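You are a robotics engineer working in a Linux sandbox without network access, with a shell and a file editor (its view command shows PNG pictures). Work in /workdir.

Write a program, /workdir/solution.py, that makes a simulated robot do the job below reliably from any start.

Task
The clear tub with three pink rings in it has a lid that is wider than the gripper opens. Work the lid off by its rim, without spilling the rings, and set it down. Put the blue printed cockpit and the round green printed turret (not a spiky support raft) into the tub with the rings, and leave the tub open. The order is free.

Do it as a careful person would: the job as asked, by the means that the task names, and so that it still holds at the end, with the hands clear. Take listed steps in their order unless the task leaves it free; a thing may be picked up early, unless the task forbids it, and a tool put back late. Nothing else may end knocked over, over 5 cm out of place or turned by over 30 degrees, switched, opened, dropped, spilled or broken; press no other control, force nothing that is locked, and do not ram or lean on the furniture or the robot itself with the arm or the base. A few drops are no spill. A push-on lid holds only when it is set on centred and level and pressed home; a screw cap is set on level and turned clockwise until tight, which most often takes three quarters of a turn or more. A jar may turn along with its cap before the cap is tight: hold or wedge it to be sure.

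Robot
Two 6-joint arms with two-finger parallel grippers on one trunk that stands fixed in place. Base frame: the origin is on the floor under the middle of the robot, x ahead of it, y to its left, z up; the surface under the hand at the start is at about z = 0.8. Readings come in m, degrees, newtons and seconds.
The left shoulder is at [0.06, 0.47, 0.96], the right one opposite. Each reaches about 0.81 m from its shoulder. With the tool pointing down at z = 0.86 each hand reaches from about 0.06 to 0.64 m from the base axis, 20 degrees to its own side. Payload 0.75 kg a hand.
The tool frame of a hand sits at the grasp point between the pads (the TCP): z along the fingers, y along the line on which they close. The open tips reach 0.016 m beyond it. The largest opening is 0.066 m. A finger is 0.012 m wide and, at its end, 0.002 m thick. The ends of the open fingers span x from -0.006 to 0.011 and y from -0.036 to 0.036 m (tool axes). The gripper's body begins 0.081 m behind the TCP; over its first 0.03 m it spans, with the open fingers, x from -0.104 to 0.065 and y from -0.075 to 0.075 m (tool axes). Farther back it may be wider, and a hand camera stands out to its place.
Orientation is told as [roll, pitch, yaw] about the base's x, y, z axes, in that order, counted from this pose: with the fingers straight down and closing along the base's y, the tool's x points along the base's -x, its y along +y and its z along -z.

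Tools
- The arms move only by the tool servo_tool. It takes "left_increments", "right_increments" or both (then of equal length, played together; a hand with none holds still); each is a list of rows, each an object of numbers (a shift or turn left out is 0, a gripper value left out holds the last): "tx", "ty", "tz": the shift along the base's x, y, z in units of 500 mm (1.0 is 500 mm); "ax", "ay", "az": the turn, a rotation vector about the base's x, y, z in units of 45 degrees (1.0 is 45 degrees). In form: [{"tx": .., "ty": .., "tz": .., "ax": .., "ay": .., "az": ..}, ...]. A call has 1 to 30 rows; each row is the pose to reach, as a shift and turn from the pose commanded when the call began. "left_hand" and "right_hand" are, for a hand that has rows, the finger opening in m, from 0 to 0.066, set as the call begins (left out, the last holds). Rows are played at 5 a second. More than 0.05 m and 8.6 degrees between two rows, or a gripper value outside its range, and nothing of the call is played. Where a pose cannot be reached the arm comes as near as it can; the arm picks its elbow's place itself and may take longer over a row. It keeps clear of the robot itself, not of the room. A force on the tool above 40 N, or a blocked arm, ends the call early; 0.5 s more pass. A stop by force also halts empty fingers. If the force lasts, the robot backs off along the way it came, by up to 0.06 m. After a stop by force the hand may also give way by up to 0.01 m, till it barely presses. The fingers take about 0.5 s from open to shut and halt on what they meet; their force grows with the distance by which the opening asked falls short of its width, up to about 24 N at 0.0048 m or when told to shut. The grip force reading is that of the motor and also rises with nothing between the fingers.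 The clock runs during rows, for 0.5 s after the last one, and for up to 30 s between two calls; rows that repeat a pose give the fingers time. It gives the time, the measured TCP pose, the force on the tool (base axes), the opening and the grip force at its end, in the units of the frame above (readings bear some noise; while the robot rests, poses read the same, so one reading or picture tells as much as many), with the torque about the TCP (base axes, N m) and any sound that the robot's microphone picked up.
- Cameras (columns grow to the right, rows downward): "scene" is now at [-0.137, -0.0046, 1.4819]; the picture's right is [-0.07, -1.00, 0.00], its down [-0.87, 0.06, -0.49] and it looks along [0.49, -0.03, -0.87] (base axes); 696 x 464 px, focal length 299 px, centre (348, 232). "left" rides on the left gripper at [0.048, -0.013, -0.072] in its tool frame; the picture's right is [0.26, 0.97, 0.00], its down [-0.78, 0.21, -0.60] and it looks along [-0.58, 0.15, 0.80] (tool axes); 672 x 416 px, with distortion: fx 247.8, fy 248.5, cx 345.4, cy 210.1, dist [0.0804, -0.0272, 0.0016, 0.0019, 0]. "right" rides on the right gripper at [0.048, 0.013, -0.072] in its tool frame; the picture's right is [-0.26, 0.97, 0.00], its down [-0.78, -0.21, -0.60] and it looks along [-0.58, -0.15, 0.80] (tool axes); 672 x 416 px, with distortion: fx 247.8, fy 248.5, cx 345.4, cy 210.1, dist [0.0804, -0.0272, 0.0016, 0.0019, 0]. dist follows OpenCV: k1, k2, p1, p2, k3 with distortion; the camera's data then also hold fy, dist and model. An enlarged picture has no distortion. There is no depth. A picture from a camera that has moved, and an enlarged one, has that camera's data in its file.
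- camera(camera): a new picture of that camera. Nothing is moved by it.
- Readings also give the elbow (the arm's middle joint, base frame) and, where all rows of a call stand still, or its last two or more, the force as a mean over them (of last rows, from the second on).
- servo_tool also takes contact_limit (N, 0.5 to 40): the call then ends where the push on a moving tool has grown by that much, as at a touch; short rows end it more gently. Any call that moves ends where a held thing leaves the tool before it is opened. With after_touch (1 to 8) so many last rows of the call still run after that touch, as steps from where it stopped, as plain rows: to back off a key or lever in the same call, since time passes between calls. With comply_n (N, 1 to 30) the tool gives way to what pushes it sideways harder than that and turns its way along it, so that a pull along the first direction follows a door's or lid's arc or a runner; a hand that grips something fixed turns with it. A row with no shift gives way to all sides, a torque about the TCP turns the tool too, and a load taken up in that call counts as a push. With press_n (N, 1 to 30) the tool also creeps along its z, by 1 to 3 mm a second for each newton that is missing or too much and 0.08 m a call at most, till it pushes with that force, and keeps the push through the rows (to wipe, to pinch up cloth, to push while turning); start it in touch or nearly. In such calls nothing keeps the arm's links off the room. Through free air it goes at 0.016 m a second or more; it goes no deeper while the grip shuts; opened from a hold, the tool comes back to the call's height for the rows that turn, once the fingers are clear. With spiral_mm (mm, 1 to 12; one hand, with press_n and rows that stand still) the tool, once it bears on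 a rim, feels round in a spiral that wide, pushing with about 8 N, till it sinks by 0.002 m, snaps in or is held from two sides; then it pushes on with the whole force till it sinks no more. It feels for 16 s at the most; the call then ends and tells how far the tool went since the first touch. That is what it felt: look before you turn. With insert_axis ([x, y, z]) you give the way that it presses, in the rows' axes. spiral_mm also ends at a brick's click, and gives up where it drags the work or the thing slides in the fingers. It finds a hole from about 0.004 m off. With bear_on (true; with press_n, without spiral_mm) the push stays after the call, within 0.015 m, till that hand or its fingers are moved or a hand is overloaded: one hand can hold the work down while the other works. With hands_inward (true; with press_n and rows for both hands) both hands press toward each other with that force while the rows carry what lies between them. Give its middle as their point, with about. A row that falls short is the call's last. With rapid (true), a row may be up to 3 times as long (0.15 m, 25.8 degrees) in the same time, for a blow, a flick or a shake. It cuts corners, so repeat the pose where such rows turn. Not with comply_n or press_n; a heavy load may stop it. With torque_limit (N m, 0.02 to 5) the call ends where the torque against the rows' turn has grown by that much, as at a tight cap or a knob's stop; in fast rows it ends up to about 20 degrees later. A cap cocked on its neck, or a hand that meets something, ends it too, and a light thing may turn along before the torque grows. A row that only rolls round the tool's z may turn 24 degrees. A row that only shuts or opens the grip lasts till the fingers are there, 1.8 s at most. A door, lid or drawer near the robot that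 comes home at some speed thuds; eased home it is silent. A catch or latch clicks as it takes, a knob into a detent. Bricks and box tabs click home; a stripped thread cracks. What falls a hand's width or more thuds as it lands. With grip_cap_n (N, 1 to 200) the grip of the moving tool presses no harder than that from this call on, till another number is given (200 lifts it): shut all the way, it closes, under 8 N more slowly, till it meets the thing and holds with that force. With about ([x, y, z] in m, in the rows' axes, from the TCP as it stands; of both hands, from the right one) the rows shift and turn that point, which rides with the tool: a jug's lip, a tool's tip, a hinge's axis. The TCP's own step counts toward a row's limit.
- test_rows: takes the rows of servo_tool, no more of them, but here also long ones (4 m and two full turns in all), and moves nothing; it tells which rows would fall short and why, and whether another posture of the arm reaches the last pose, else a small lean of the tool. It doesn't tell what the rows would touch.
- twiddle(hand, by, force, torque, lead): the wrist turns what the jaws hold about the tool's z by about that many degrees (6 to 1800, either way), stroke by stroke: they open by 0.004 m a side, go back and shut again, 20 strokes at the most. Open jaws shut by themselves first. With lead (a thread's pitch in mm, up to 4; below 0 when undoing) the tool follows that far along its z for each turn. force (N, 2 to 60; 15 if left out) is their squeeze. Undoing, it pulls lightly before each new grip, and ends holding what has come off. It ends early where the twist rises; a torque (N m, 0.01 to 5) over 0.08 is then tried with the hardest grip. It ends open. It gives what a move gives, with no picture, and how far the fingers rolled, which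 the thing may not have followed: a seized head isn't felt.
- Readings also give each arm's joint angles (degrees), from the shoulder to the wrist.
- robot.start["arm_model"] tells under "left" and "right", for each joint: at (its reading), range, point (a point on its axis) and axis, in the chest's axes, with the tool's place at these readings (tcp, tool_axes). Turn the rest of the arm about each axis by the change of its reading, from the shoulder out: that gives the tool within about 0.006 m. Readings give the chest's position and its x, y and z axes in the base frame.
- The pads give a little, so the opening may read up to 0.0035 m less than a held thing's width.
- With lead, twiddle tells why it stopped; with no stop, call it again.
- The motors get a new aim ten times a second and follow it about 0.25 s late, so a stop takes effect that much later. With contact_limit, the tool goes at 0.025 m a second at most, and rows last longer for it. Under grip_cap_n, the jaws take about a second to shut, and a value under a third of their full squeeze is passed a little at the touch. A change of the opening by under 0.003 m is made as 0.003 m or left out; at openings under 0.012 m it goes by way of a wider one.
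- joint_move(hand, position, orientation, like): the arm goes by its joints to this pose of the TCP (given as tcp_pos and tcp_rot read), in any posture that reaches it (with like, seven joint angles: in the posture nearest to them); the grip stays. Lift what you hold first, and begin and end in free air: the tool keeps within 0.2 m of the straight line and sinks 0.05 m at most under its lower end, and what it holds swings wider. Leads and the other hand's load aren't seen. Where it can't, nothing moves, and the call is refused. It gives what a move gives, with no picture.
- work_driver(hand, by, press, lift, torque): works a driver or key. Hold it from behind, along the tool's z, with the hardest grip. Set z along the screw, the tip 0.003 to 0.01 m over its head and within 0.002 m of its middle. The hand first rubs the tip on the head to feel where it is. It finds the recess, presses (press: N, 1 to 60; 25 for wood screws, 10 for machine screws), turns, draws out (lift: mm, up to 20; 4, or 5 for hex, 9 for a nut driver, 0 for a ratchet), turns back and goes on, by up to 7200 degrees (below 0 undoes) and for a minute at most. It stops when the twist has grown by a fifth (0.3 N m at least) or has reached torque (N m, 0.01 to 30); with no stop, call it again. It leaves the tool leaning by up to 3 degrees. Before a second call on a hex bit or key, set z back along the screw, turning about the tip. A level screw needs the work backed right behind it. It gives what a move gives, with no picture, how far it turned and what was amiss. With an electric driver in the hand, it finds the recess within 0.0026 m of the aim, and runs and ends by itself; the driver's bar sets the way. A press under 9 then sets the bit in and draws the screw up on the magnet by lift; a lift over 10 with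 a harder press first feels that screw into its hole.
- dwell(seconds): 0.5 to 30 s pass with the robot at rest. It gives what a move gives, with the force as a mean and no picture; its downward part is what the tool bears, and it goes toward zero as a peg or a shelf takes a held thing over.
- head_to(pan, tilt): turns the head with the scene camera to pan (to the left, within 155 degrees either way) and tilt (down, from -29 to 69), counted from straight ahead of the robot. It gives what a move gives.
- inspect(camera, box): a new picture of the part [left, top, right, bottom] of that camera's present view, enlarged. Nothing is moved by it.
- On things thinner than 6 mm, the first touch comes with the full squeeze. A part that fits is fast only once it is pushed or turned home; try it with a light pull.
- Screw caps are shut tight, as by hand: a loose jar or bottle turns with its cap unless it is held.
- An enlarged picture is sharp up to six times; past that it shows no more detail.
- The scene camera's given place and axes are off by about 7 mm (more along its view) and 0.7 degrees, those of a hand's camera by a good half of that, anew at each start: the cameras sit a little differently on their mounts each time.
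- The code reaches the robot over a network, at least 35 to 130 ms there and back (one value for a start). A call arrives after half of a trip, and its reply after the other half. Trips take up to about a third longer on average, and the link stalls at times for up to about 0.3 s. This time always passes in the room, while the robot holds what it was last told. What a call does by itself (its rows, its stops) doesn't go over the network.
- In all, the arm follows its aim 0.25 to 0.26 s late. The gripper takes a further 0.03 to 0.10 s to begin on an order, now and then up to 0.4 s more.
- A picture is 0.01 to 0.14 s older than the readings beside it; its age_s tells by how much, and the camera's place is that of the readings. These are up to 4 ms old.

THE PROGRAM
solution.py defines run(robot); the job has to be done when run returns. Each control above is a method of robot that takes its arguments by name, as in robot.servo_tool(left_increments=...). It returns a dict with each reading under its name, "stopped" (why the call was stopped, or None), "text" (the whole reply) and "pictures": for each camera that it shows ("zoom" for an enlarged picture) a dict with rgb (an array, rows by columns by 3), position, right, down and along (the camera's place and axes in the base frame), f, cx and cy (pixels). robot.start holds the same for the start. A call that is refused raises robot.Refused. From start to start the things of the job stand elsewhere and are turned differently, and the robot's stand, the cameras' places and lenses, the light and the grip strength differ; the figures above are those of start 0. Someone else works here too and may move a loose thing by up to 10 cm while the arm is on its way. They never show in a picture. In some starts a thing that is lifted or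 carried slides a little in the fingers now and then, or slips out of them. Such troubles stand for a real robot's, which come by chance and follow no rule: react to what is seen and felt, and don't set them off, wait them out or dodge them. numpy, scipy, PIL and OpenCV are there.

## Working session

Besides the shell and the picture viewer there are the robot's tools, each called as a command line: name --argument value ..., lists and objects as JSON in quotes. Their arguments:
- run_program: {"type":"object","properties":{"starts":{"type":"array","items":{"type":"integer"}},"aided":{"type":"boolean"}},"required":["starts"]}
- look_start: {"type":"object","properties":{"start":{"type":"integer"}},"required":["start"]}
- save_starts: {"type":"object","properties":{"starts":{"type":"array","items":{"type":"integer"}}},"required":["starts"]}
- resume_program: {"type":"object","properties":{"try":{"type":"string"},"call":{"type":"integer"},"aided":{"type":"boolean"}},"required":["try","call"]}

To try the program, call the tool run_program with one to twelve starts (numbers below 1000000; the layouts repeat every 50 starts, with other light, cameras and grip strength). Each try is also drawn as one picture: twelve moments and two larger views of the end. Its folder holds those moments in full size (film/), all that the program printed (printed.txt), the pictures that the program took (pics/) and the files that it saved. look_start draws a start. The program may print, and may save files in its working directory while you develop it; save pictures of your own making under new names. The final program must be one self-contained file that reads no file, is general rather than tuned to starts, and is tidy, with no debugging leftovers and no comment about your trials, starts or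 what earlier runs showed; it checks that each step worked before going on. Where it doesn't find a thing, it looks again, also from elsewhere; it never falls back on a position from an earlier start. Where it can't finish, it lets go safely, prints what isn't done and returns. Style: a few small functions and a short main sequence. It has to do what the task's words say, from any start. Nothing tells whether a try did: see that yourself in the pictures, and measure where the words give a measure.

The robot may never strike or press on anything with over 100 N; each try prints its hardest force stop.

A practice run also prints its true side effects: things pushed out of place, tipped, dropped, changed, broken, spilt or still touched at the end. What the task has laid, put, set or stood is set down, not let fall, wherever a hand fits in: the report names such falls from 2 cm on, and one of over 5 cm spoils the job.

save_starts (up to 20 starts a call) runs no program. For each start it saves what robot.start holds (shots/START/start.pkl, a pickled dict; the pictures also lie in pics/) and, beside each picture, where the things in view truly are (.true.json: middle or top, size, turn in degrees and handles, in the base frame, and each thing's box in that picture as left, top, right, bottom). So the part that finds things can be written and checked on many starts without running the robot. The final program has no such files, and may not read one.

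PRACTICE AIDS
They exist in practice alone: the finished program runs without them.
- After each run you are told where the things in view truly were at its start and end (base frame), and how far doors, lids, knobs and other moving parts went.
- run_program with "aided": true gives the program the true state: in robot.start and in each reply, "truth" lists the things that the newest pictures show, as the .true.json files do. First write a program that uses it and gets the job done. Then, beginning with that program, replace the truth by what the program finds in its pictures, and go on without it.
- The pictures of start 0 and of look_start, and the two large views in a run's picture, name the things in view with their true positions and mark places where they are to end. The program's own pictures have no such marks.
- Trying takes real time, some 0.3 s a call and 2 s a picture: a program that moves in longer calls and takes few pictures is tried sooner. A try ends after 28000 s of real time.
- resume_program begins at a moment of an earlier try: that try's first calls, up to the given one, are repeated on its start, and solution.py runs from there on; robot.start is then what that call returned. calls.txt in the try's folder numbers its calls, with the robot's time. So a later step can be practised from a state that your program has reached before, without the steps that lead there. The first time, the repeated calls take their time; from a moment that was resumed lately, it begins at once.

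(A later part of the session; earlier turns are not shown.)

View /tmp/m.png

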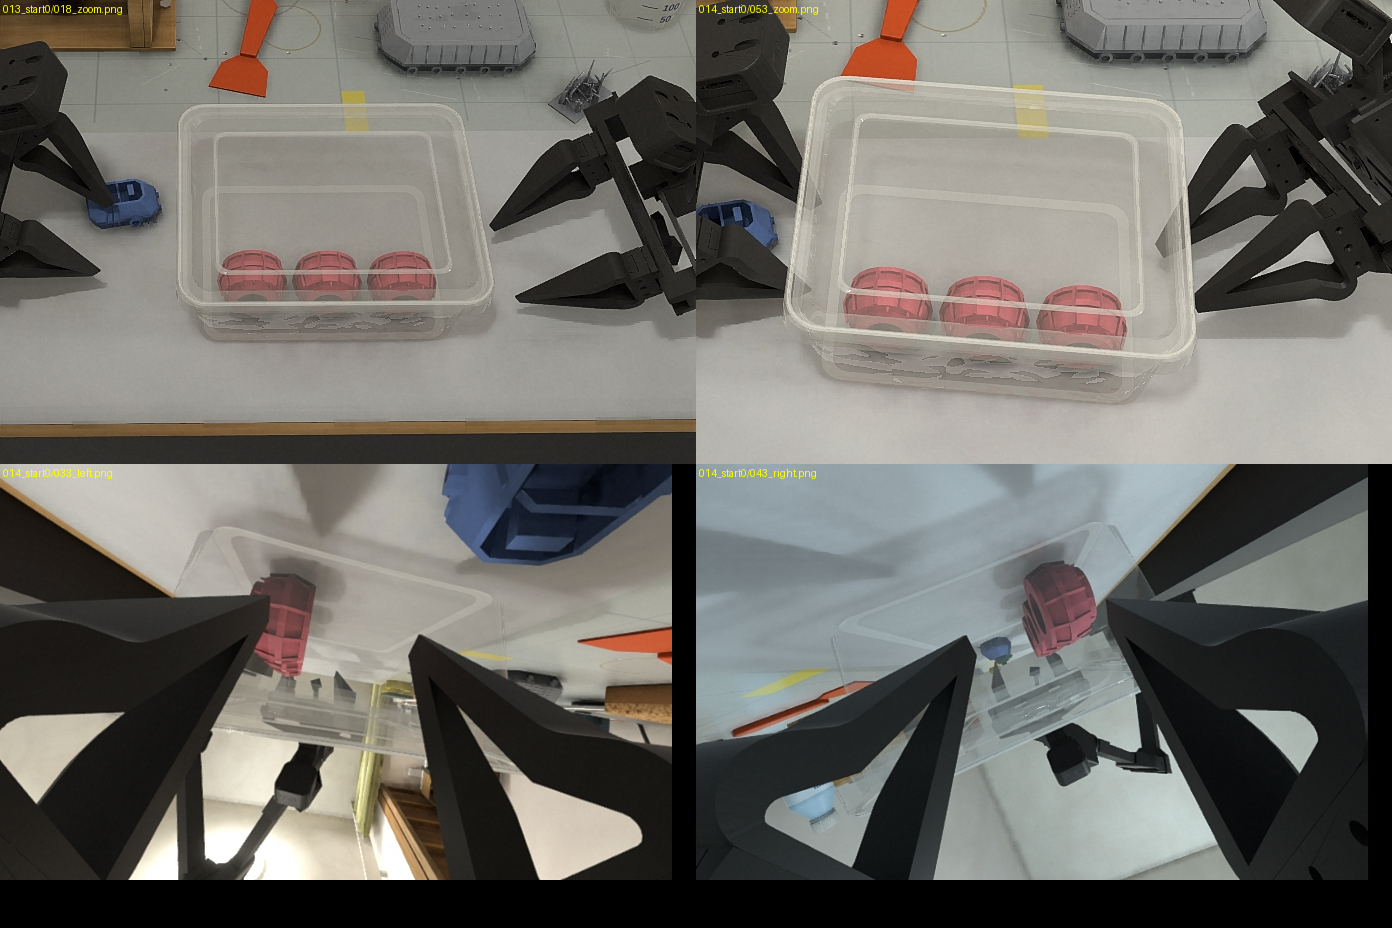

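```bash
cd /workdir && cat main.py && cat dev.py mk.sh show.sh
```

```text
"""Work the lid off the clear tub, set it down, and put the cockpit and the turret in."""
import itertools
import math
from collections import namedtuple

import cv2
import numpy as np
from scipy.spatial.transform import Rotation

TABLE = 0.8
PIXEL = 0.001                       # metres per pixel of a plan view
UP = np.array([0.0, 0.0, 1.0])
TOOL_DOWN = np.diag([-1.0, 1.0, -1.0])
TIP = 0.016                         # the fingertips reach this far beyond the TCP
SAG = 0.007                         # the fingertips hang about this much lower than they read
WRIST, WRIST_REACH = 0.2, 0.575     # TCP to wrist centre; shoulder to wrist centre, level

# Half sizes in the tub's axes: x across it, away from the robot, and y along it, to the left.
LID, TUB = np.array([0.085, 0.1025]), np.array([0.077, 0.0945])
WALL = 0.091                        # the end walls, half-way up
RIM = TABLE + 0.072
LID_LINES = [(0.0835, 0.101, 0.018), (0.0587, 0.0765, 0.006)]     # bright lines: x, y, corner radius
TUB_LINES = [(0.0755, 0.093, 0.016)]

Part = namedtuple("Part", "name hue core area width waist round")
PARTS = [Part("blue cockpit", 221, 0.012, (0.0010, 0.0030), 0.032, 0.011, False),
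         Part("green turret", 156, 0.0155, (0.0007, 0.0021), 0.038, 0.005, True)]
PINK = 351

Seen = namedtuple("Seen", "pos yaw score")
Grasp = namedtuple("Grasp", "score arm part pos rot")


class Unfinished(Exception):
    """The job cannot be carried on."""


# ---------------------------------------------------------------- geometry

def turn(axis, degrees):
    return Rotation.from_rotvec(np.radians(degrees) * np.asarray(axis, float)).as_matrix()


def bearing(vector):
    return math.degrees(math.atan2(vector[1], vector[0]))


def wrap(degrees, period=360):
    return (degrees + period / 2) % period - period / 2


def on_tub(tub, x, y, z):
    """The base-frame point at x, y in the tub's axes and at height z."""
    return np.append(tub.pos[:2], z) + turn(UP, tub.yaw) @ [x, y, 0]


def rounded_box(x, y, radius):
    """Points along the outline of a box with the given half sizes."""
    angles = np.radians(np.arange(5, 360, 10))
    rays = np.column_stack([np.cos(angles), np.sin(angles)])
    return np.sign(rays) * [x - radius, y - radius] + radius * rays


# ---------------------------------------------------------------- arms

class Arm:
    def __init__(self, robot, side):
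        self.robot, self.side = robot, side
        self.sign = 1 if side == "left" else -1
        self.shoulder = np.array([0.06, 0.47 * self.sign, 0.96])
        self.read(robot.start)

    def read(self, reply):
        self.pos = np.array(reply[self.side + "_tcp_pos"])
        self.rot = Rotation.from_euler("xyz", reply[self.side + "_tcp_rot"], degrees=True).as_matrix() @ TOOL_DOWN
        self.force = np.array(reply[self.side + "_contact_force"])
        self.width = reply[self.side + "_grip_width"]
        self.reply = reply  #DEV

    def shift(self, by=(0, 0, 0), swing=(0, 0, 0), step=0.035, swing_step=7.5, hold=0, grip=None, **options):
        """One straight move, by a shift in metres and a rotation vector in degrees."""
        count = np.clip(math.ceil(max(np.linalg.norm(by) / step, np.linalg.norm(swing) / swing_step)), 1, 30 - hold)
        whole = np.append(np.divide(by, 0.5), np.divide(swing, 45))
        rows = [dict(zip(("tx", "ty", "tz", "ax", "ay", "az"), (whole * min(i + 1, count) / count).tolist()))
                for i in range(count + hold)]
        if grip is not None:
            options[self.side + "_hand"] = float(grip)
        reply = self.robot.servo_tool(**{self.side + "_increments": rows}, **options)
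        self.read(reply)
        log(self, reply)  #DEV
        return reply

    def go(self, pos, rot=None, within=None, **options):
        """Move to a pose; with `within`, aim again until the soft joints have come that close."""
        rot = self.rot if rot is None else rot
        for _ in range(1 if within is None else 5):
            swing = Rotation.from_matrix(rot @ self.rot.T).as_rotvec(degrees=True)
            stopped = self.shift(pos - self.pos, swing, **options)["stopped"]
            if stopped or within is None or np.linalg.norm(pos - self.pos) < within:
                return not stopped
        return np.linalg.norm(pos - self.pos) < 0.012

    def touch(self, direction, rows=10):
        """Creep along a direction until the hand bears lightly on something."""
        self.shift(hold=rows, press_n=4, insert_axis=np.asarray(direction, float).tolist())

    def tip(self, finger=0):
        """The end of one finger (-1 or 1 along the tool's y), or the middle between both."""
        return self.pos + self.rot @ [0, finger * self.width / 2, TIP]

    def park(self):
        """Rise, then wait to the side, where the hand hides nothing on the bench."""
        place = np.array([0.28, 0.45 * self.sign, 1.06])
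        if np.linalg.norm(self.pos - place) < 0.03:
            return
        if self.pos[2] < 0.98:
            self.go(np.append(self.pos[:2], 1.0))
        self.go(place, self.leaning(place, bearing(place - self.shoulder), 0), grip=0.066)

    def leaning(self, pos, yaw, lean):
        """The fingers-down attitude at a yaw, with the fingers swung outward by `lean` degrees."""
        out = turn(UP, bearing(pos - self.shoulder))[:, 0]
        return turn(np.cross(out, UP), lean) @ turn(UP, yaw) @ TOOL_DOWN

    def reaches(self, pos, rot):
        roll = wrap(bearing(-rot[:, 0]) - bearing(pos - self.shoulder))
        return np.linalg.norm((pos - WRIST * rot[:, 2] - self.shoulder)[:2]) < WRIST_REACH and abs(roll) < 152

    def picture(self):
        return self.robot.camera(camera=self.side)["pictures"][self.side]


# ---------------------------------------------------------------- pictures

def project(picture, points):
    rays = np.asarray(points, float) - picture["position"]
    depth = np.maximum(rays @ picture["along"], 1e-3)
    a, b = rays @ picture["right"] / depth, rays @ picture["down"] / depth
    if picture.get("dist") is not None:
        k1, k2, p1, p2, k3 = picture["dist"]
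        r2 = np.minimum(a * a + b * b, 3.0)
        radial = 1 + r2 * (k1 + r2 * (k2 + r2 * k3))
        a, b = (a * radial + 2 * p1 * a * b + p2 * (r2 + 2 * a * a),
                b * radial + p1 * (r2 + 2 * b * b) + 2 * p2 * a * b)
    return picture["cx"] + picture["f"] * a, picture["cy"] + picture.get("fy", picture["f"]) * b


def disc(radius):
    size = 2 * round(radius / PIXEL) + 1
    return cv2.getStructuringElement(cv2.MORPH_ELLIPSE, (size, size))


class Plan:
    """A picture redrawn from straight above, true to scale at the height of `centre`.

    Rows run along the base's x and columns along its y. The bench is made white.
    """

    def __init__(self, picture, centre, half):
        self.origin, self.z = np.asarray(centre[:2]) - half, centre[2]
        self.eye = np.asarray(picture["position"])
        shape = np.round(2 * np.ones(2) * half / PIXEL).astype(int)
        self.xy = self.origin + PIXEL * np.dstack(np.indices(shape))
        columns, rows = project(picture, np.dstack([self.xy, np.full(shape, self.z)]))
        rgb = np.asarray(picture["rgb"], np.float32)
        grey = rgb.mean(2)
        low, high = np.percentile(grey, [55, 92])
        rgb = cv2.GaussianBlur(rgb / np.median(rgb[(grey >= low) & (grey <= high)], axis=0), (0, 0), 0.7)
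        self.rgb = cv2.remap(rgb, columns.astype(np.float32), rows.astype(np.float32), cv2.INTER_LINEAR)
        self.hue, self.saturation, self.value = cv2.split(cv2.cvtColor(self.rgb, cv2.COLOR_RGB2HSV))

    def cells(self, points):
        cells = np.round((np.asarray(points)[..., :2] - self.origin) / PIXEL).astype(int)
        return np.clip(cells, 0, np.array(self.value.shape) - 1)

    def coloured(self, hue, spread=16, saturation=(0.22, 0.72)):
        return ((np.abs(wrap(self.hue - hue)) < spread) & (self.value > 0.1)
                & (self.saturation > saturation[0]) & (self.saturation < saturation[1]))

    def blobs(self, mask, core=0.0):
        """The points of each patch of the mask, holes filled, less what is thinner than a disc of radius `core`."""
        solid = np.zeros(mask.shape, np.uint8)
        mask = cv2.morphologyEx(mask.astype(np.uint8), cv2.MORPH_CLOSE, disc(0.001))
        cv2.drawContours(solid, cv2.findContours(mask, cv2.RETR_EXTERNAL, cv2.CHAIN_APPROX_SIMPLE)[0], -1, 1, -1)
        count, labels = cv2.connectedComponents(cv2.morphologyEx(solid, cv2.MORPH_OPEN, disc(core)))
        return [self.xy[labels == i] for i in range(1, count)]


def fit_lines(plan, lines, yaws):
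    """Where the bright lines of a clear box lie best. The score is the share of them that shows."""
    ridges = cv2.morphologyEx(plan.rgb.min(2), cv2.MORPH_TOPHAT, np.ones((9, 9), np.uint8))
    ridges = np.clip((ridges - np.median(ridges)) / 0.06, 0, 1).astype(np.float32)
    middle = int(np.hypot(*lines[0][:2]) / PIXEL)

    def fit(yaw, scale=1.0):
        stencil = np.zeros((2 * middle + 1,) * 2, np.float32)
        outlines = [scale * rounded_box(*line) @ turn(UP, yaw)[:2, :2].T / PIXEL + middle for line in lines]
        cv2.polylines(stencil, [np.round(o[:, ::-1]).astype(np.int32) for o in outlines], True, 1.0)
        stencil /= stencil.sum()
        stencil = cv2.GaussianBlur(stencil, (0, 0), 1.2) - cv2.GaussianBlur(stencil, (0, 0), 7)
        scores = cv2.filter2D(ridges, -1, stencil, borderType=cv2.BORDER_CONSTANT)
        cell = np.unravel_index(scores.argmax(), scores.shape)
        return Seen(np.append(plan.xy[cell], plan.z), yaw, scores[cell])

    rough = max(map(fit, yaws), key=lambda seen: seen.score)
    return max((fit(rough.yaw + more, scale) for more in np.arange(-2, 2.1, 0.5) for scale in (0.98, 1, 1.02)),
               key=lambda seen: seen.score)


def spot_part(plan, part):
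    """The patch of the part's colour, size and bulk that is nearest to the middle of the plan."""
    blobs = [b for b in plan.blobs(plan.coloured(part.hue), part.core)
             if part.area[0] < len(b) * PIXEL ** 2 < part.area[1]]
    if not blobs:
        return None
    middle = plan.xy.mean((0, 1))
    points = min(blobs, key=lambda b: np.linalg.norm(b.mean(0) - middle))
    pos = np.append(points.mean(0), plan.z)
    slant = (pos - plan.eye)[:2] / (plan.eye[2] - plan.z)
    spread = np.cov(points.T) - 0.0065 ** 2 * np.outer(slant, slant)     # its height stretches it along the view
    return Seen(pos, bearing(np.linalg.eigh(spread)[1][:, 1]), len(points))


class Eyes:
    """The head camera. `skew` is how far it sees things from where the arms find them."""

    def __init__(self, robot):
        self.robot, self.skew = robot, np.zeros(3)
        self.look(0)

    def look(self, pan=None):
        if pan is not None:
            self.robot.head_to(pan=pan, tilt=53)
        self.view = self.robot.camera(camera="scene")["pictures"]["scene"]

    def corrected(self, picture):
        return dict(picture, position=np.asarray(picture["position"]) - self.skew)

    def bench(self):
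        return Plan(self.corrected(self.view), [0.42, 0, TABLE + 0.012], np.array([0.32, 0.72]))

    def zoom(self, centre, half):
        """An enlarged picture of what lies within `half` metres of a point."""
        corners = np.asarray(centre) + half * np.array([[1, 1, 0], [1, -1, 0], [-1, 1, 0], [-1, -1, 0]])
        columns, rows = project(self.corrected(self.view), corners)
        height, width = self.view["rgb"].shape[:2]
        size = np.clip(max(np.ptp(columns) / width, np.ptp(rows) / height), 1 / 6, 1) * np.array([width, height])
        middle = np.array([columns.min() + columns.max(), rows.min() + rows.max()]) / 2
        corner = np.clip(middle - size / 2, 0, [width, height] - size)
        box = [int(v) for v in (*corner, *(corner + size))]
        reply = self.robot.inspect(camera="scene", box=box)
        truth(reply)  #DEV
        return self.corrected(reply["pictures"]["zoom"])

    def search(self, find, what):
        """Run a finder on a fresh picture, turning the head to other sides until it succeeds."""
        for pan in (None, 20, -20, 0):
            self.look(pan)
            found = find(self)
            if found is not None:
                return found
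        raise Unfinished(f"I cannot see the {what}")


# ---------------------------------------------------------------- finding things

def fit_tub(picture, near, lines):
    return fit_lines(Plan(picture, np.append(near[:2], RIM + 0.002), 0.2), lines, np.arange(-44, 45, 4))


def find_tub(eyes, lines):
    """The outline, of the lid or of the open tub, that goes round the pink rings."""
    bench = eyes.bench()
    pink = bench.coloured(PINK, 10, (0.18, 0.66)) & (bench.value > 0.5)
    density = cv2.blur(pink.astype(np.float32), (121, 121))
    rings = bench.xy[np.unravel_index(cv2.GaussianBlur(density, (0, 0), 20).argmax(), density.shape)]
    tub = fit_tub(eyes.zoom(np.append(rings, RIM), 0.17), rings, lines)
    print("   tub", tub)  #DEV
    return tub if tub.score > 0.2 and np.linalg.norm(tub.pos[:2] - rings) < 0.09 else None


def find_part(eyes, part):
    """Take a close look at each patch of the part's colour; the bulkiest that passes is the part."""
    bench = eyes.bench()
    places = [np.append(b.mean(0), TABLE + part.waist) for b in bench.blobs(bench.coloured(part.hue), 0.006)
              if len(b) * PIXEL ** 2 < 2 * part.area[1]]
    found = [spot_part(Plan(eyes.zoom(place, 0.06), place, 0.06), part) for place in places]
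    print("   part", part.name, found)  #DEV
    return max(filter(None, found), key=lambda seen: seen.score, default=None)


def in_tub(eyes, tub):
    """The parts that lie in the open tub, each with its place."""
    floor = np.append(tub.pos[:2], TABLE + 0.018)
    plan = Plan(eyes.zoom(floor, 0.14), floor, 0.14)
    inside = (np.abs((plan.xy - floor[:2]) @ turn(UP, tub.yaw)[:2, :2]) < TUB).all(2)
    patches = {part: plan.xy[plan.coloured(part.hue, saturation=(0.15, 0.72)) & inside] for part in PARTS}
    print("   in tub", [len(p) for p in patches.values()])  #DEV
    return {part: points.mean(0) for part, points in patches.items() if len(points) * PIXEL ** 2 > 0.0004}


def fingertips_off(picture, arm):
    """How far the fingertips of the level, open hand show from where they are reckoned to be."""
    tips = arm.tip() - SAG * UP
    plan = Plan(picture, tips, np.array([0.07, 0.04]))
    dark = (plan.value < 0.45) & (plan.saturation < 0.3) & (plan.value > 0)
    fingers = [b for b in plan.blobs(dark, 0.001) if b[:, 1].min() < plan.origin[1] + 0.003]
    if not fingers:
        return np.zeros(3)
    points = np.vstack(fingers)
    ends = points[points[:, 1] > points[:, 1].max() - 0.012]
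    if abs(np.ptp(ends[:, 0]) - arm.width - 0.012) > 0.015:
        return np.zeros(3)
    seen = np.array([(ends[:, 0].min() + ends[:, 0].max()) / 2, points[:, 1].max() - 0.006])
    print("   tips off", seen - tips[:2], np.ptp(ends[:, 0]))  #DEV
    return np.append(seen - tips[:2], 0)


class Clutter:
    """What stands on the bench, as distance maps for low things, for the tub and for tall things."""

    def __init__(self, eyes, tub):
        self.plan = plan = eyes.bench()
        self.things = (plan.saturation > 0.25) | (plan.value < 0.55)
        self.tub = (np.abs((plan.xy - tub.pos[:2]) @ turn(UP, tub.yaw)[:2, :2]) < TUB).all(2)

    def distance(self, mask):
        """The signed distance from the mask, in metres."""
        mask = mask.astype(np.uint8)
        return PIXEL * (cv2.distanceTransform(1 - mask, cv2.DIST_L2, 5) - cv2.distanceTransform(mask, cv2.DIST_L2, 5))

    def others(self, part, pos):
        """The things other than the part that lies at pos."""
        own = self.plan.coloured(part.hue) & (np.linalg.norm(self.plan.xy - pos[:2], axis=2) < 0.038)
        return self.things & (cv2.dilate(own.astype(np.uint8), disc(0.008)) == 0)

    def layers(self, part, pos):
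        """Distance maps with their heights. Whatever is bulky and stands behind the part counts as tall."""
        low = self.others(part, pos)
        joined = cv2.morphologyEx(low.astype(np.uint8), cv2.MORPH_CLOSE, disc(0.005))
        tall = cv2.dilate(cv2.erode(joined, np.ones((81, 81), np.uint8)), np.ones((57, 57), np.uint8))
        tall &= self.plan.xy[..., 0] > pos[0]
        return [(self.distance(low), 0.032), (self.distance(self.tub), 0.075), (self.distance(tall), 0.15)]

    def clearance(self, layers, points):
        rows, columns = self.plan.cells(points).T
        return min(np.maximum(away[rows, columns], points[:, 2] - TABLE - height).min() for away, height in layers)


# ---------------------------------------------------------------- the lid

def sideways(tub, arm, dip):
    """The attitude of a hand that points at the tub from its own side, jaws level, `dip` degrees down."""
    return turn(UP, tub.yaw - 90 * arm.sign) @ turn([0, 1, 0], dip - 90) @ TOOL_DOWN


def flank(eyes, left, right, toe):
    """Bring both open hands beside the end walls of the tub. Returns the tub as it then stands."""
    for _ in range(4):
        left.park()
        right.park()
        tub = eyes.search(lambda e: find_tub(e, LID_LINES), "closed tub")
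        for arm, rot, x in ((left, sideways(tub, left, 40), 0.015),
                            (right, turn(UP, toe) @ sideways(tub, right, 30), -0.013)):
            pos = on_tub(tub, x, arm.sign * (WALL + 0.05), TABLE + 0.037 + SAG) - TIP * rot[:, 2]
            arm.go(pos + 0.13 * UP, rot, grip=0.056)
            arm.go(pos + 0.02 * UP, rot)
            arm.go(pos, rot, within=0.003)
        picture = eyes.zoom(tub.pos, 0.19)
        now = fit_tub(picture, tub.pos, LID_LINES)
        print("   now", now)  #DEV
        if now.score > 0.2 and np.linalg.norm(now.pos - tub.pos) < 0.012 and abs(now.yaw - tub.yaw) < 4:
            off = fingertips_off(picture, right)
            eyes.skew = eyes.skew + off
            return now._replace(pos=now.pos - off)
    raise Unfinished("the tub does not stay where I see it")


def pry(left, right, tub):
    """Clamp the tub between the fingertips, then roll the right hand about its far fingertip, which
    holds the wall down, until the near one has pushed the rim up. True when the lid pops."""
    along = turn(UP, tub.yaw)[:, 1]
    for gap in (0.022, -0.003):
        left.go(on_tub(tub, 0.015, WALL + gap, TABLE + 0.037 + SAG) + left.pos - left.tip(),
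                within=0.003 if gap > 0 else None, step=0.01)
    right.go(on_tub(tub, 0.015, -WALL - 0.018, TABLE + 0.037 + SAG) + right.pos - right.tip(-1), within=0.002)
    right.touch(along, 12)

    def squeeze():
        return along * np.clip(0.0006 * (18 + right.force @ along), -0.003, 0.004)

    for _ in range(10):
        if -right.force @ along > 16:
            break
        right.shift(squeeze())
    while right.tip(1)[2] < RIM:
        reply = right.shift(squeeze(), 3.5 * along, swing_step=2, about=(right.tip(-1) - right.pos).tolist())
        print("   A", right.tip(-1).round(4), "B", right.tip(1).round(4))  #DEV
        if "pop" in reply["text"]:
            return True
        if reply["stopped"]:
            break
    return False


def back_off(arm, tub):
    arm.shift(arm.sign * 0.045 * turn(UP, tub.yaw)[:, 1], step=0.012)


def pinch_pose(tub, x, y, z, dip):
    """The right hand's pose, jaws upright, with a rim at x, y, z deep between its fingers."""
    rot = turn(UP, tub.yaw) @ turn([1, 0, 0], 90 - dip) @ TOOL_DOWN
    return on_tub(tub, x, y, z) - 0.008 * rot[:, 2], rot


def pinch_rim(left, right, tub, sag):
    """Slide the jaws over the rim while the left hand backs the tub. True when they hold the rim."""
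    along = turn(UP, tub.yaw)[:, 1]
    pos, rot = pinch_pose(tub, 0, -LID[1] - 0.022, RIM - 0.002 + sag, 20)
    right.go(pos - 0.02 * along + 0.02 * UP, rot, grip=0.036)
    right.go(pos, rot, within=0.002)
    right.touch(along, 13)
    back_off(left, tub)
    left.park()
    right.shift(grip=0.0, hold=3)
    return right.width > 0.006


def set_lid_down(right, tub, place, sag):
    """Lift the lid clear and lay it at a place in the tub's axes: far edge first, then the pinched one."""
    x, y = place[0], place[1] - LID[1]
    start = -LID[1] + 0.015
    for pose in ((0, start, RIM + 0.05 + sag, 16), (0, start, RIM + 0.095 + sag, 10),
                 (x, y + 0.008, RIM + 0.095 + sag, 10), (x, y + 0.014, TABLE + 0.085 + sag, 20),
                 (x, y + 0.005, TABLE + 0.05 + sag, 30), (x, y, TABLE + 0.022 + sag, 38)):
        right.go(*pinch_pose(tub, *pose), step=0.015, swing_step=3)
        peek(right, tub)  #DEV
        if right.width < 0.005:
            return False
    right.shift(grip=0.024, hold=2)
    peek(right, tub)  #DEV
    right.shift(0.012 * UP - 0.04 * turn(UP, tub.yaw)[:, 1], step=0.008)
    return True


def lid_place(clutter, tub):
    """The nearest bare stretch of bench to the right of the tub, in the tub's axes."""
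    away = clutter.distance(clutter.things)
    grid = np.array(list(itertools.product(np.linspace(-1, 1, 15), repeat=2))) * LID

    def merit(place):
        points = tub.pos[:2] + (grid + place) @ turn(UP, tub.yaw)[:2, :2].T
        return min(away[tuple(clutter.plan.cells(points).T)].min(), 0.03) - 0.05 * np.linalg.norm(place)

    return max(itertools.product(np.arange(-0.12, 0.121, 0.01), np.arange(-0.23, -0.301, -0.01)), key=merit)


def open_tub(eyes, left, right):
    left.park()
    right.park()
    tub = eyes.search(lambda e: find_tub(e, LID_LINES), "closed tub")
    place = lid_place(Clutter(eyes, tub), tub)
    print("   lid place", place)  #DEV
    for toe in (5.5, 8.5, 3, 11, 6):
        tub = flank(eyes, left, right, toe)
        popped = pry(left, right, tub)
        sag = np.clip(right.tip(1)[2] - TABLE - 0.052, 0, 0.014)
        print("   popped", popped, "toe", toe, "sag", sag)  #DEV
        right.shift(swing=-8 * turn(UP, tub.yaw)[:, 1], about=(right.tip(-1) - right.pos).tolist())
        back_off(right, tub)
        if not popped:
            back_off(left, tub)
            continue
        tub = fit_tub(eyes.zoom(tub.pos, 0.17), tub.pos, LID_LINES)
        if pinch_rim(left, right, tub, sag) and set_lid_down(right, tub, place, sag):
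            return
        raise Unfinished("lost the lid")
    raise Unfinished("the lid did not come off")


# ---------------------------------------------------------------- the parts

def hand_points(opening):
    """Points on the outside of the open hand, in the tool's axes."""
    half = [(x * (0.007 + 0.3 * back), opening / 2 + 0.003 + 0.28 * back, TIP - back)
            for back in np.arange(0, 0.09, 0.01) for x in (-1, 1)]
    half += [(x, y, -0.08) for x, y in ((-0.104, 0), (-0.104, 0.045), (-0.07, 0.06), (-0.03, 0.075),
                                        (0.03, 0.075), (0.065, 0.035))] + [(0.06, 0.025, -0.06)]
    return np.vstack([half, np.multiply(half, [1, -1, 1])])


def opening(part):
    return part.width + 0.024


def best_grasp(clutter, arms, part, seen):
    """The hand and attitude with most room round it; upright, level jaws and the right hand are preferred."""
    layers, body = clutter.layers(part, seen.pos), hand_points(opening(part))
    pos = np.append(seen.pos[:2], TABLE + TIP)
    yaws = range(0, 360, 15) if part.round else (seen.yaw, seen.yaw + 180)
    grasps = []
    for arm, yaw, lean in itertools.product(arms, yaws, range(0, 41, 4)):
        rot = arm.leaning(pos, yaw, lean)
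        if arm.reaches(pos, rot):
            room = min(clutter.clearance(layers, pos + body @ rot.T), 0.02)
            roll = abs(wrap(yaw - bearing(pos - arm.shoulder)))
            cost = 0.0002 * lean + 0.03 * abs(rot[2, 1]) + 0.00001 * roll + 0.005 * (arm.side == "left")
            grasps.append(Grasp(room - cost, arm, part, pos, rot))
    if not grasps:
        raise Unfinished(f"the {part.name} is out of reach")
    return max(grasps, key=lambda grasp: grasp.score)


def pick(grasp):
    """Home in on the part with the hand's camera, feel for the bench and grip. True when it is held."""
    arm, part, pos, rot = grasp[1:]
    arm.go(pos + 0.13 * UP, rot, grip=opening(part))
    for back in (0.08, 0.045):
        arm.go(pos + SAG * UP - back * rot[:, 2], rot, within=0.004)
        seen = spot_part(Plan(arm.picture(), np.append(pos[:2], TABLE + part.waist + SAG), 0.08), part)
        print("   hand sees", seen, None if seen is None else (seen.pos - pos).round(4))  #DEV
        if seen is None or np.linalg.norm((seen.pos - grasp.pos)[:2]) > 0.04:
            return False
        pos = np.append(seen.pos[:2], pos[2])
        if not part.round:
            rot = turn(UP, wrap(seen.yaw + 90 - bearing(rot[:, 1]), 180)) @ rot
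    arm.go(pos + SAG * UP - 0.04 * rot[:, 2], rot, within=0.003)
    arm.go(pos + SAG * UP - 0.015 * rot[:, 2], rot, step=0.01)
    arm.go(pos + SAG * UP - 0.008 * rot[:, 2], rot)
    arm.touch(-UP, 8)
    print("   touch", arm.side, (arm.pos - pos).round(4), min(arm.tip(-1)[2], arm.tip(1)[2]) - TABLE)  #DEV
    arm.shift(0.007 * UP)
    arm.shift(grip=0.0, hold=2)
    print("   width", arm.width)  #DEV
    return abs(arm.width - part.width) < 0.012


def put(arm, place, rot, lift):
    """Carry the held part at a height, lower it until it bears, and let go. False if it got lost."""
    held, level = arm.width, arm.pos[2]
    route = ((arm.pos + lift * UP, arm.rot, None), (np.append(place[:2], level + lift), rot, 0.004),
             (np.append(place[:2], level + 0.045), rot, 0.004), (np.append(place[:2], level + 0.018), rot, None))
    for pos, attitude, within in route:
        arm.go(pos, attitude, within, step=0.02, swing_step=6)
        if arm.width < held / 2:
            return False
    arm.touch(-UP, 10)
    print("   put", arm.side, (arm.pos - np.append(place[:2], level)).round(4))  #DEV
    arm.shift(0.005 * UP, grip=min(arm.width + 0.016, 0.066), hold=2)
    arm.shift(0.1 * UP, step=0.02)
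    return True


def relay_pose(clutter, arms, grasp):
    """A bare place that both hands reach, and the left hand's attitude there."""
    plan = clutter.plan
    room = np.minimum(clutter.distance(clutter.others(grasp.part, grasp.pos)) + 0.025, clutter.distance(clutter.tub))
    left, right = (np.linalg.norm(plan.xy - arm.shoulder[:2], axis=2) for arm in arms)
    merit = 2 * np.minimum(room, 0.075) - np.maximum(left + 0.03, right)
    place = np.append(plan.xy[np.unravel_index(merit.argmax(), merit.shape)], 0)
    swing = bearing(place - grasp.arm.shoulder) - bearing(grasp.pos - grasp.arm.shoulder)
    return place, turn(UP, swing) @ grasp.arm.rot


def tub_pose(arm, tub, taken):
    """A free place on the tub's floor behind the rings, and the upright attitude there, jaws along the tub."""
    places = [on_tub(tub, 0.022, y, 0) for y in (-0.03, 0.03)]
    place = max(places, key=lambda p: min((np.linalg.norm(p[:2] - xy) for xy in taken), default=0))
    out = bearing(place - arm.shoulder)
    roll = wrap(bearing(-arm.rot[:, 0]) - bearing(arm.pos - arm.shoulder))
    yaw = min((tub.yaw, tub.yaw + 180), key=lambda yaw: abs(wrap(yaw - out) - roll))
    return place, arm.leaning(place, yaw, 0)


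def load_tub(eyes, left, right):
    """Move one part a round: into the tub with the right hand, or within its reach with the left."""
    for _ in range(14):
        left.park()
        right.park()
        tub = eyes.search(lambda e: find_tub(e, TUB_LINES), "open tub")
        loaded = in_tub(eyes, tub)
        if len(loaded) == len(PARTS):
            return
        clutter = Clutter(eyes, tub)
        grasp = max((best_grasp(clutter, (left, right), part, eyes.search(lambda e: find_part(e, part), part.name))
                     for part in PARTS if part not in loaded), key=lambda grasp: grasp.score)
        print("   GRASP", grasp.arm.side, grasp.part.name, round(grasp.score, 4), grasp.pos.round(3), grasp.rot[:, 2].round(2), bearing(-grasp.rot[:, 0]))  #DEV
        if not pick(grasp):
            grasp.arm.shift(grip=opening(grasp.part), hold=2)
        elif grasp.arm is right:
            put(right, *tub_pose(right, tub, loaded.values()), 0.095)
        else:
            put(left, *relay_pose(clutter, (left, right), grasp), 0.045)
    raise Unfinished("the parts are not both in the tub")


def run(robot):
    left, right = Arm(robot, "left"), Arm(robot, "right")
    try:
        eyes = Eyes(robot)
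        open_tub(eyes, left, right)
        load_tub(eyes, left, right)
        DEV["eyes"] = eyes  #DEV
        print("Done: the lid is off, and the cockpit and the turret are in the tub.")
    except (Unfinished, robot.Refused) as trouble:
        print("Not done:", trouble)
        left.park()
        right.park()


DEV = {"last": {}}
def log(arm, r):
    s = arm.side
    ex = [l for l in r["text"].split("\n") if not l.startswith(("left_", "right_", "chest", "head", "time")) and "joints allow" not in l and "stops so far" not in l]
    print("#", s[0], r["time"], r[s + "_tcp_pos"], r[s + "_tcp_rot"], "F", r[s + "_contact_force"], "w", r[s + "_grip_width"], r[s + "_grasp_force"], "J", [round(j) for j in r[s + "_joint angles"]])
    for l in ex: print("   >>", r["time"], l[:230])
def truth(r):
    out = []
    for t in r.get("truth", []):
        if t["name"] in ("print tub", "print tub lid", "printed turret", "printed cockpit"):
            key = (t["name"], round(t["size"][0], 3)); val = (t["centre"], t["yaw"], t.get("tilt"))
            if DEV["last"].get(key) != val: out.append((t["name"][-7:], *val))
            DEV["last"][key] = val
    if out: print("      TRUE", out)
def peek(arm, tub):
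    if "truth" in arm.robot.start:
        r = arm.robot.camera(camera="scene"); truth(r)
cat /workdir/main.py /workdir/dev.py > /workdir/solution.py
for d in "$@"; do echo "== $d"; grep -v "^#" /workdir/runs/$d/printed.txt | sed 's/array(//g; s/np.float[0-9]*(//g; s/Seen(pos=//g; s/  */ /g' | sed -E 's/([0-9]\.[0-9]{4})[0-9]+/\1/g' | cut -c1-${W:-220}; done
```

```bash
cd /workdir && cat base.py e9.py; ls; ls runs
```

```text
import numpy as np, cv2, pickle, math
from scipy.spatial.transform import Rotation as Rot
R0 = np.diag([-1.0, 1.0, -1.0])
def rpy(r,p,y): return Rot.from_euler('xyz',[r,p,y],degrees=True).as_matrix() @ R0
def to_rpy(R): return Rot.from_matrix(R@R0.T).as_euler('xyz',degrees=True)
def axes(z,y):
    z=np.array(z,float); z/=np.linalg.norm(z); y=np.array(y,float); y-=z*(y@z); y/=np.linalg.norm(y)
    return np.column_stack([np.cross(y,z),y,z])
class Bot:
    def __init__(s,robot):
        s.r=robot; s.last=robot.start; s.n=0; s.quiet=True
    def pose(s,h): return np.array(s.last[h+'_tcp_pos']), rpy(*s.last[h+'_tcp_rot'])
    def rows(s,d,rv,step=0.04,turn=7.5):
        n=max(1,math.ceil(np.linalg.norm(d)/step),math.ceil(np.degrees(np.linalg.norm(rv))/turn))
        return [dict(zip(('tx','ty','tz','ax','ay','az'),map(float,np.r_[d/0.5,np.degrees(rv)/45]*(i+1)/n))) for i in range(n)]
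    def show(s,h,tag=''):
        if s.quiet and tag: return
        L=s.last
        print(tag,h,'t',L['time'],'p',L[h+'_tcp_pos'],'r',L[h+'_tcp_rot'],'F',L[h+'_contact_force'],'M',L[h+'_moment'],'w',L[h+'_grip_width'],'g',L[h+'_grasp_force'],'J',[round(j) for j in L[h+'_joint angles']],(L['stopped'] or '')[:40])
    def shift(s,h,d,rv=(0,0,0),grip=None,step=0.04,turn=7.5,hold=0,**k):
        rows=s.rows(np.array(d,float),np.array(rv,float),step,turn); rows+= [rows[-1]]*hold
        a={h+'_increments':rows}
        if grip is not None: a[h+'_hand']=grip
        s.last=s.r.servo_tool(**a,**k); s.show(h,'move'); return s.last
    def go(s,h,p,R=None,**k):
        p0,Rn=s.pose(h)
        rv=np.zeros(3) if R is None else Rot.from_matrix(R@Rn.T).as_rotvec()
        return s.shift(h,np.array(p)-p0,rv,**k)
    def jm(s,h,p,R,like=None):
        k={} if like is None else {'like':like}
        s.last=s.r.joint_move(hand=h,position=list(map(float,p)),orientation=list(map(float,to_rpy(R))),**k); s.show(h,'jm'); return s.last
    def keep(s,name,o):
        pickle.dump(o,open(name+'.pkl','wb'))
def project(pic,P):
    d=np.array(P,float)-pic['position']
    return np.array([pic['cx']+pic['f']*(d@pic['right'])/(d@pic['along']), pic['cy']+pic['f']*(d@pic['down'])/(d@pic['along'])])
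def zoom_at(robot,P,half=58):
    u,v=project(robot.start['pictures']['scene'],P)
    r=robot.inspect(camera='scene',box=[int(u-half),int(v-half*2/3),int(u+half),int(v+half*2/3)])
    tr(r); return r
def tr(r,names=('print tub','print tub lid')):
    print('     ',[(t['name'][-3:],t['centre'],t['yaw'],t['tilt']) for t in r.get('truth',[]) if t['name'] in names])
def both(b,dl,dr,rl=(0,0,0),rr=(0,0,0),n=4,hold=0,**k):
    def mk(d,rv):
        rows=[dict(zip(('tx','ty','tz','ax','ay','az'),map(float,np.r_[np.array(d)/0.5,np.array(rv)/45]*(i+1)/n))) for i in range(n)]
        return rows+[rows[-1]]*hold
    b.last=b.r.servo_tool(left_increments=mk(dl,rl),right_increments=mk(dr,rr),**k); b.show('left'); b.show('right'); extra(b.last); return b.last
def extra(r):
    for l in r['text'].split('\n'):
        if not l.startswith(('left_','right_','chest','head','time')) and 'joints allow' not in l and 'stops so far' not in l: print('   >>',l)
def settle(b,h,p,R,tol=0.0015,n=5,**k):
    for i in range(n):
        b.go(h,p,R,**k)
        if np.linalg.norm(b.pose(h)[0]-p)<tol: break
def turn(ax,deg): return Rot.from_rotvec(np.radians(deg)*np.array(ax,float)).as_matrix()
def tip(b,h,side): 
    p,R=b.pose(h); return p+R@np.array([0,side*b.last[h+'_grip_width']/2,0.016])
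def clamp(b,N):
    for i in range(8):
        e=N+b.last['right_contact_force'][1]
        if abs(e)<1.5: break
        b.shift('right',[0,np.clip(e*0.0006,-0.004,0.004),0])
def run(robot):
    b=Bot(robot)
    tub=[np.array(t['centre']) for t in robot.start['truth'] if t['name']=='print tub'][0]
    th=np.radians(35)
    zl=np.array([0,-np.cos(th),-np.sin(th)]); RL=axes(zl,[1,0,0])
    XA=0.015
    GL=np.array([tub[0]+XA,tub[1]+0.092,0.842+0.005])-0.016*zl
    th=np.radians(30); W=0.066; dz=0.008
    zr=np.array([0,np.cos(th),-np.sin(th)]); RR=turn([0,0,1],5)@axes(zr,[-1,0,0])
    a=np.array([0,-W/2,0.016]); A=RR@a
    P=np.array([tub[0]+XA,tub[1]-0.091-0.02,0.840+dz])-A
    b.go('left',GL+[0,0.04,0.12],RL); b.go('right',P+[0,-0.02,0.12],RR)
    b.go('right',P+[0,-0.01,0.01],RR); settle(b,'right',P,RR,0.002)
    b.go('left',GL+[0,0.03,0.01],RL); settle(b,'left',GL+[0,0.02,0],RL,0.003); b.go('left',GL+[0,-0.004,0],RL,step=0.01)
    zoom_at(robot,tub+[0,0,0.03],80)
    b.go('right',P+[0,0.014,0],RR,step=0.01)
    clamp(b,17); b.show('right'); b.show('left')
    zoom_at(robot,tub+[0,-0.05,0.03],58); robot.camera(camera='right'); robot.inspect(camera='left',box=[200,80,500,266])
    done=False
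    for i in range(9):
        p,Rn=b.pose('right'); e=17+b.last['right_contact_force'][1]
        r=b.shift('right',[0,np.clip(e*0.0005,-0.003,0.003),0],rv=[0,np.radians(3.5),0],turn=2,about=list(map(float,Rn@a))); extra(r)
        print('   A',(tip(b,'right',-1)-[0,0,dz]).round(4),'B',(tip(b,'right',1)-[0,0,dz]).round(4), r['right_contact_force'],r['right_moment'],r['left_contact_force'])
        z=zoom_at(robot,tub+[0,-0.05,0.03],58)
        if 'pop' in r['text']: done=True; break
        if [t['tilt'] for t in z['truth'] if t['name']=='print tub'][0]>=4: break
    robot.camera(camera='right'); robot.inspect(camera='left',box=[200,80,500,266])
    p,Rn=b.pose('right')
    b.shift('right',[0,0,0],rv=[0,-np.radians(8),0],turn=2,about=list(map(float,Rn@a)))
    extra(b.shift('right',[0,-0.045,-0.002],step=0.01))
    zoom_at(robot,tub+[0,0,0.03],80)
    if not done: return
    th=20; R=rpy(90-th,0,0); z=R[:,2]
    E=np.array([tub[0],tub[1]-0.1025,0.8695+dz])
    G=E+(0.008-0.016)*z
    b.go('right',G+[0,-0.04,0.03],R,grip=0.036); settle(b,'right',G+[0,-0.02,0],R,0.002)
    r=b.shift('right',[0,0,0],hold=12,press_n=5,insert_axis=[0,1,0]); extra(r); b.show('right')
    zoom_at(robot,tub+[0,0,0.03],80)
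    extra(b.shift('left',[0,0.04,0],step=0.01)); extra(b.shift('left',[0,0.06,0.14])); b.show('right')
    extra(b.shift('right',[0,0,0],grip=0.0,hold=4)); b.show('right')
    zoom_at(robot,tub+[0,0,0.03],80)
    for i in range(4):
        extra(b.shift('right',[0,0,0.03],step=0.005)); b.show('right')
        zoom_at(robot,tub+[0,0,0.03],80)
    robot.camera(camera='right')
base.py
dev.py
e1.py
e10.py
e2.py
e3.py
e4.py
e5.py
e6.py
e7.py
e8.py
e9.py
ik.py
last.sh
main.py
mk.sh
mont.py
pics
pnp.py
runs
see.py
shots
show.sh
solution.py
start0
t1.py
t2.py
t3.py
t4.py
tab.py
tab2.py
x1.py
002_start1
003_start0
004_start0
005_start0
006_start3
007_start3
008_start1
009_start1
010_start1
011_start1
011_start3
012_start0
012_start10
012_start11
012_start13
012_start14
012_start17
012_start2
012_start4
012_start6
012_start7
012_start8
012_start9
013_start0
013_start9
014_start0
```

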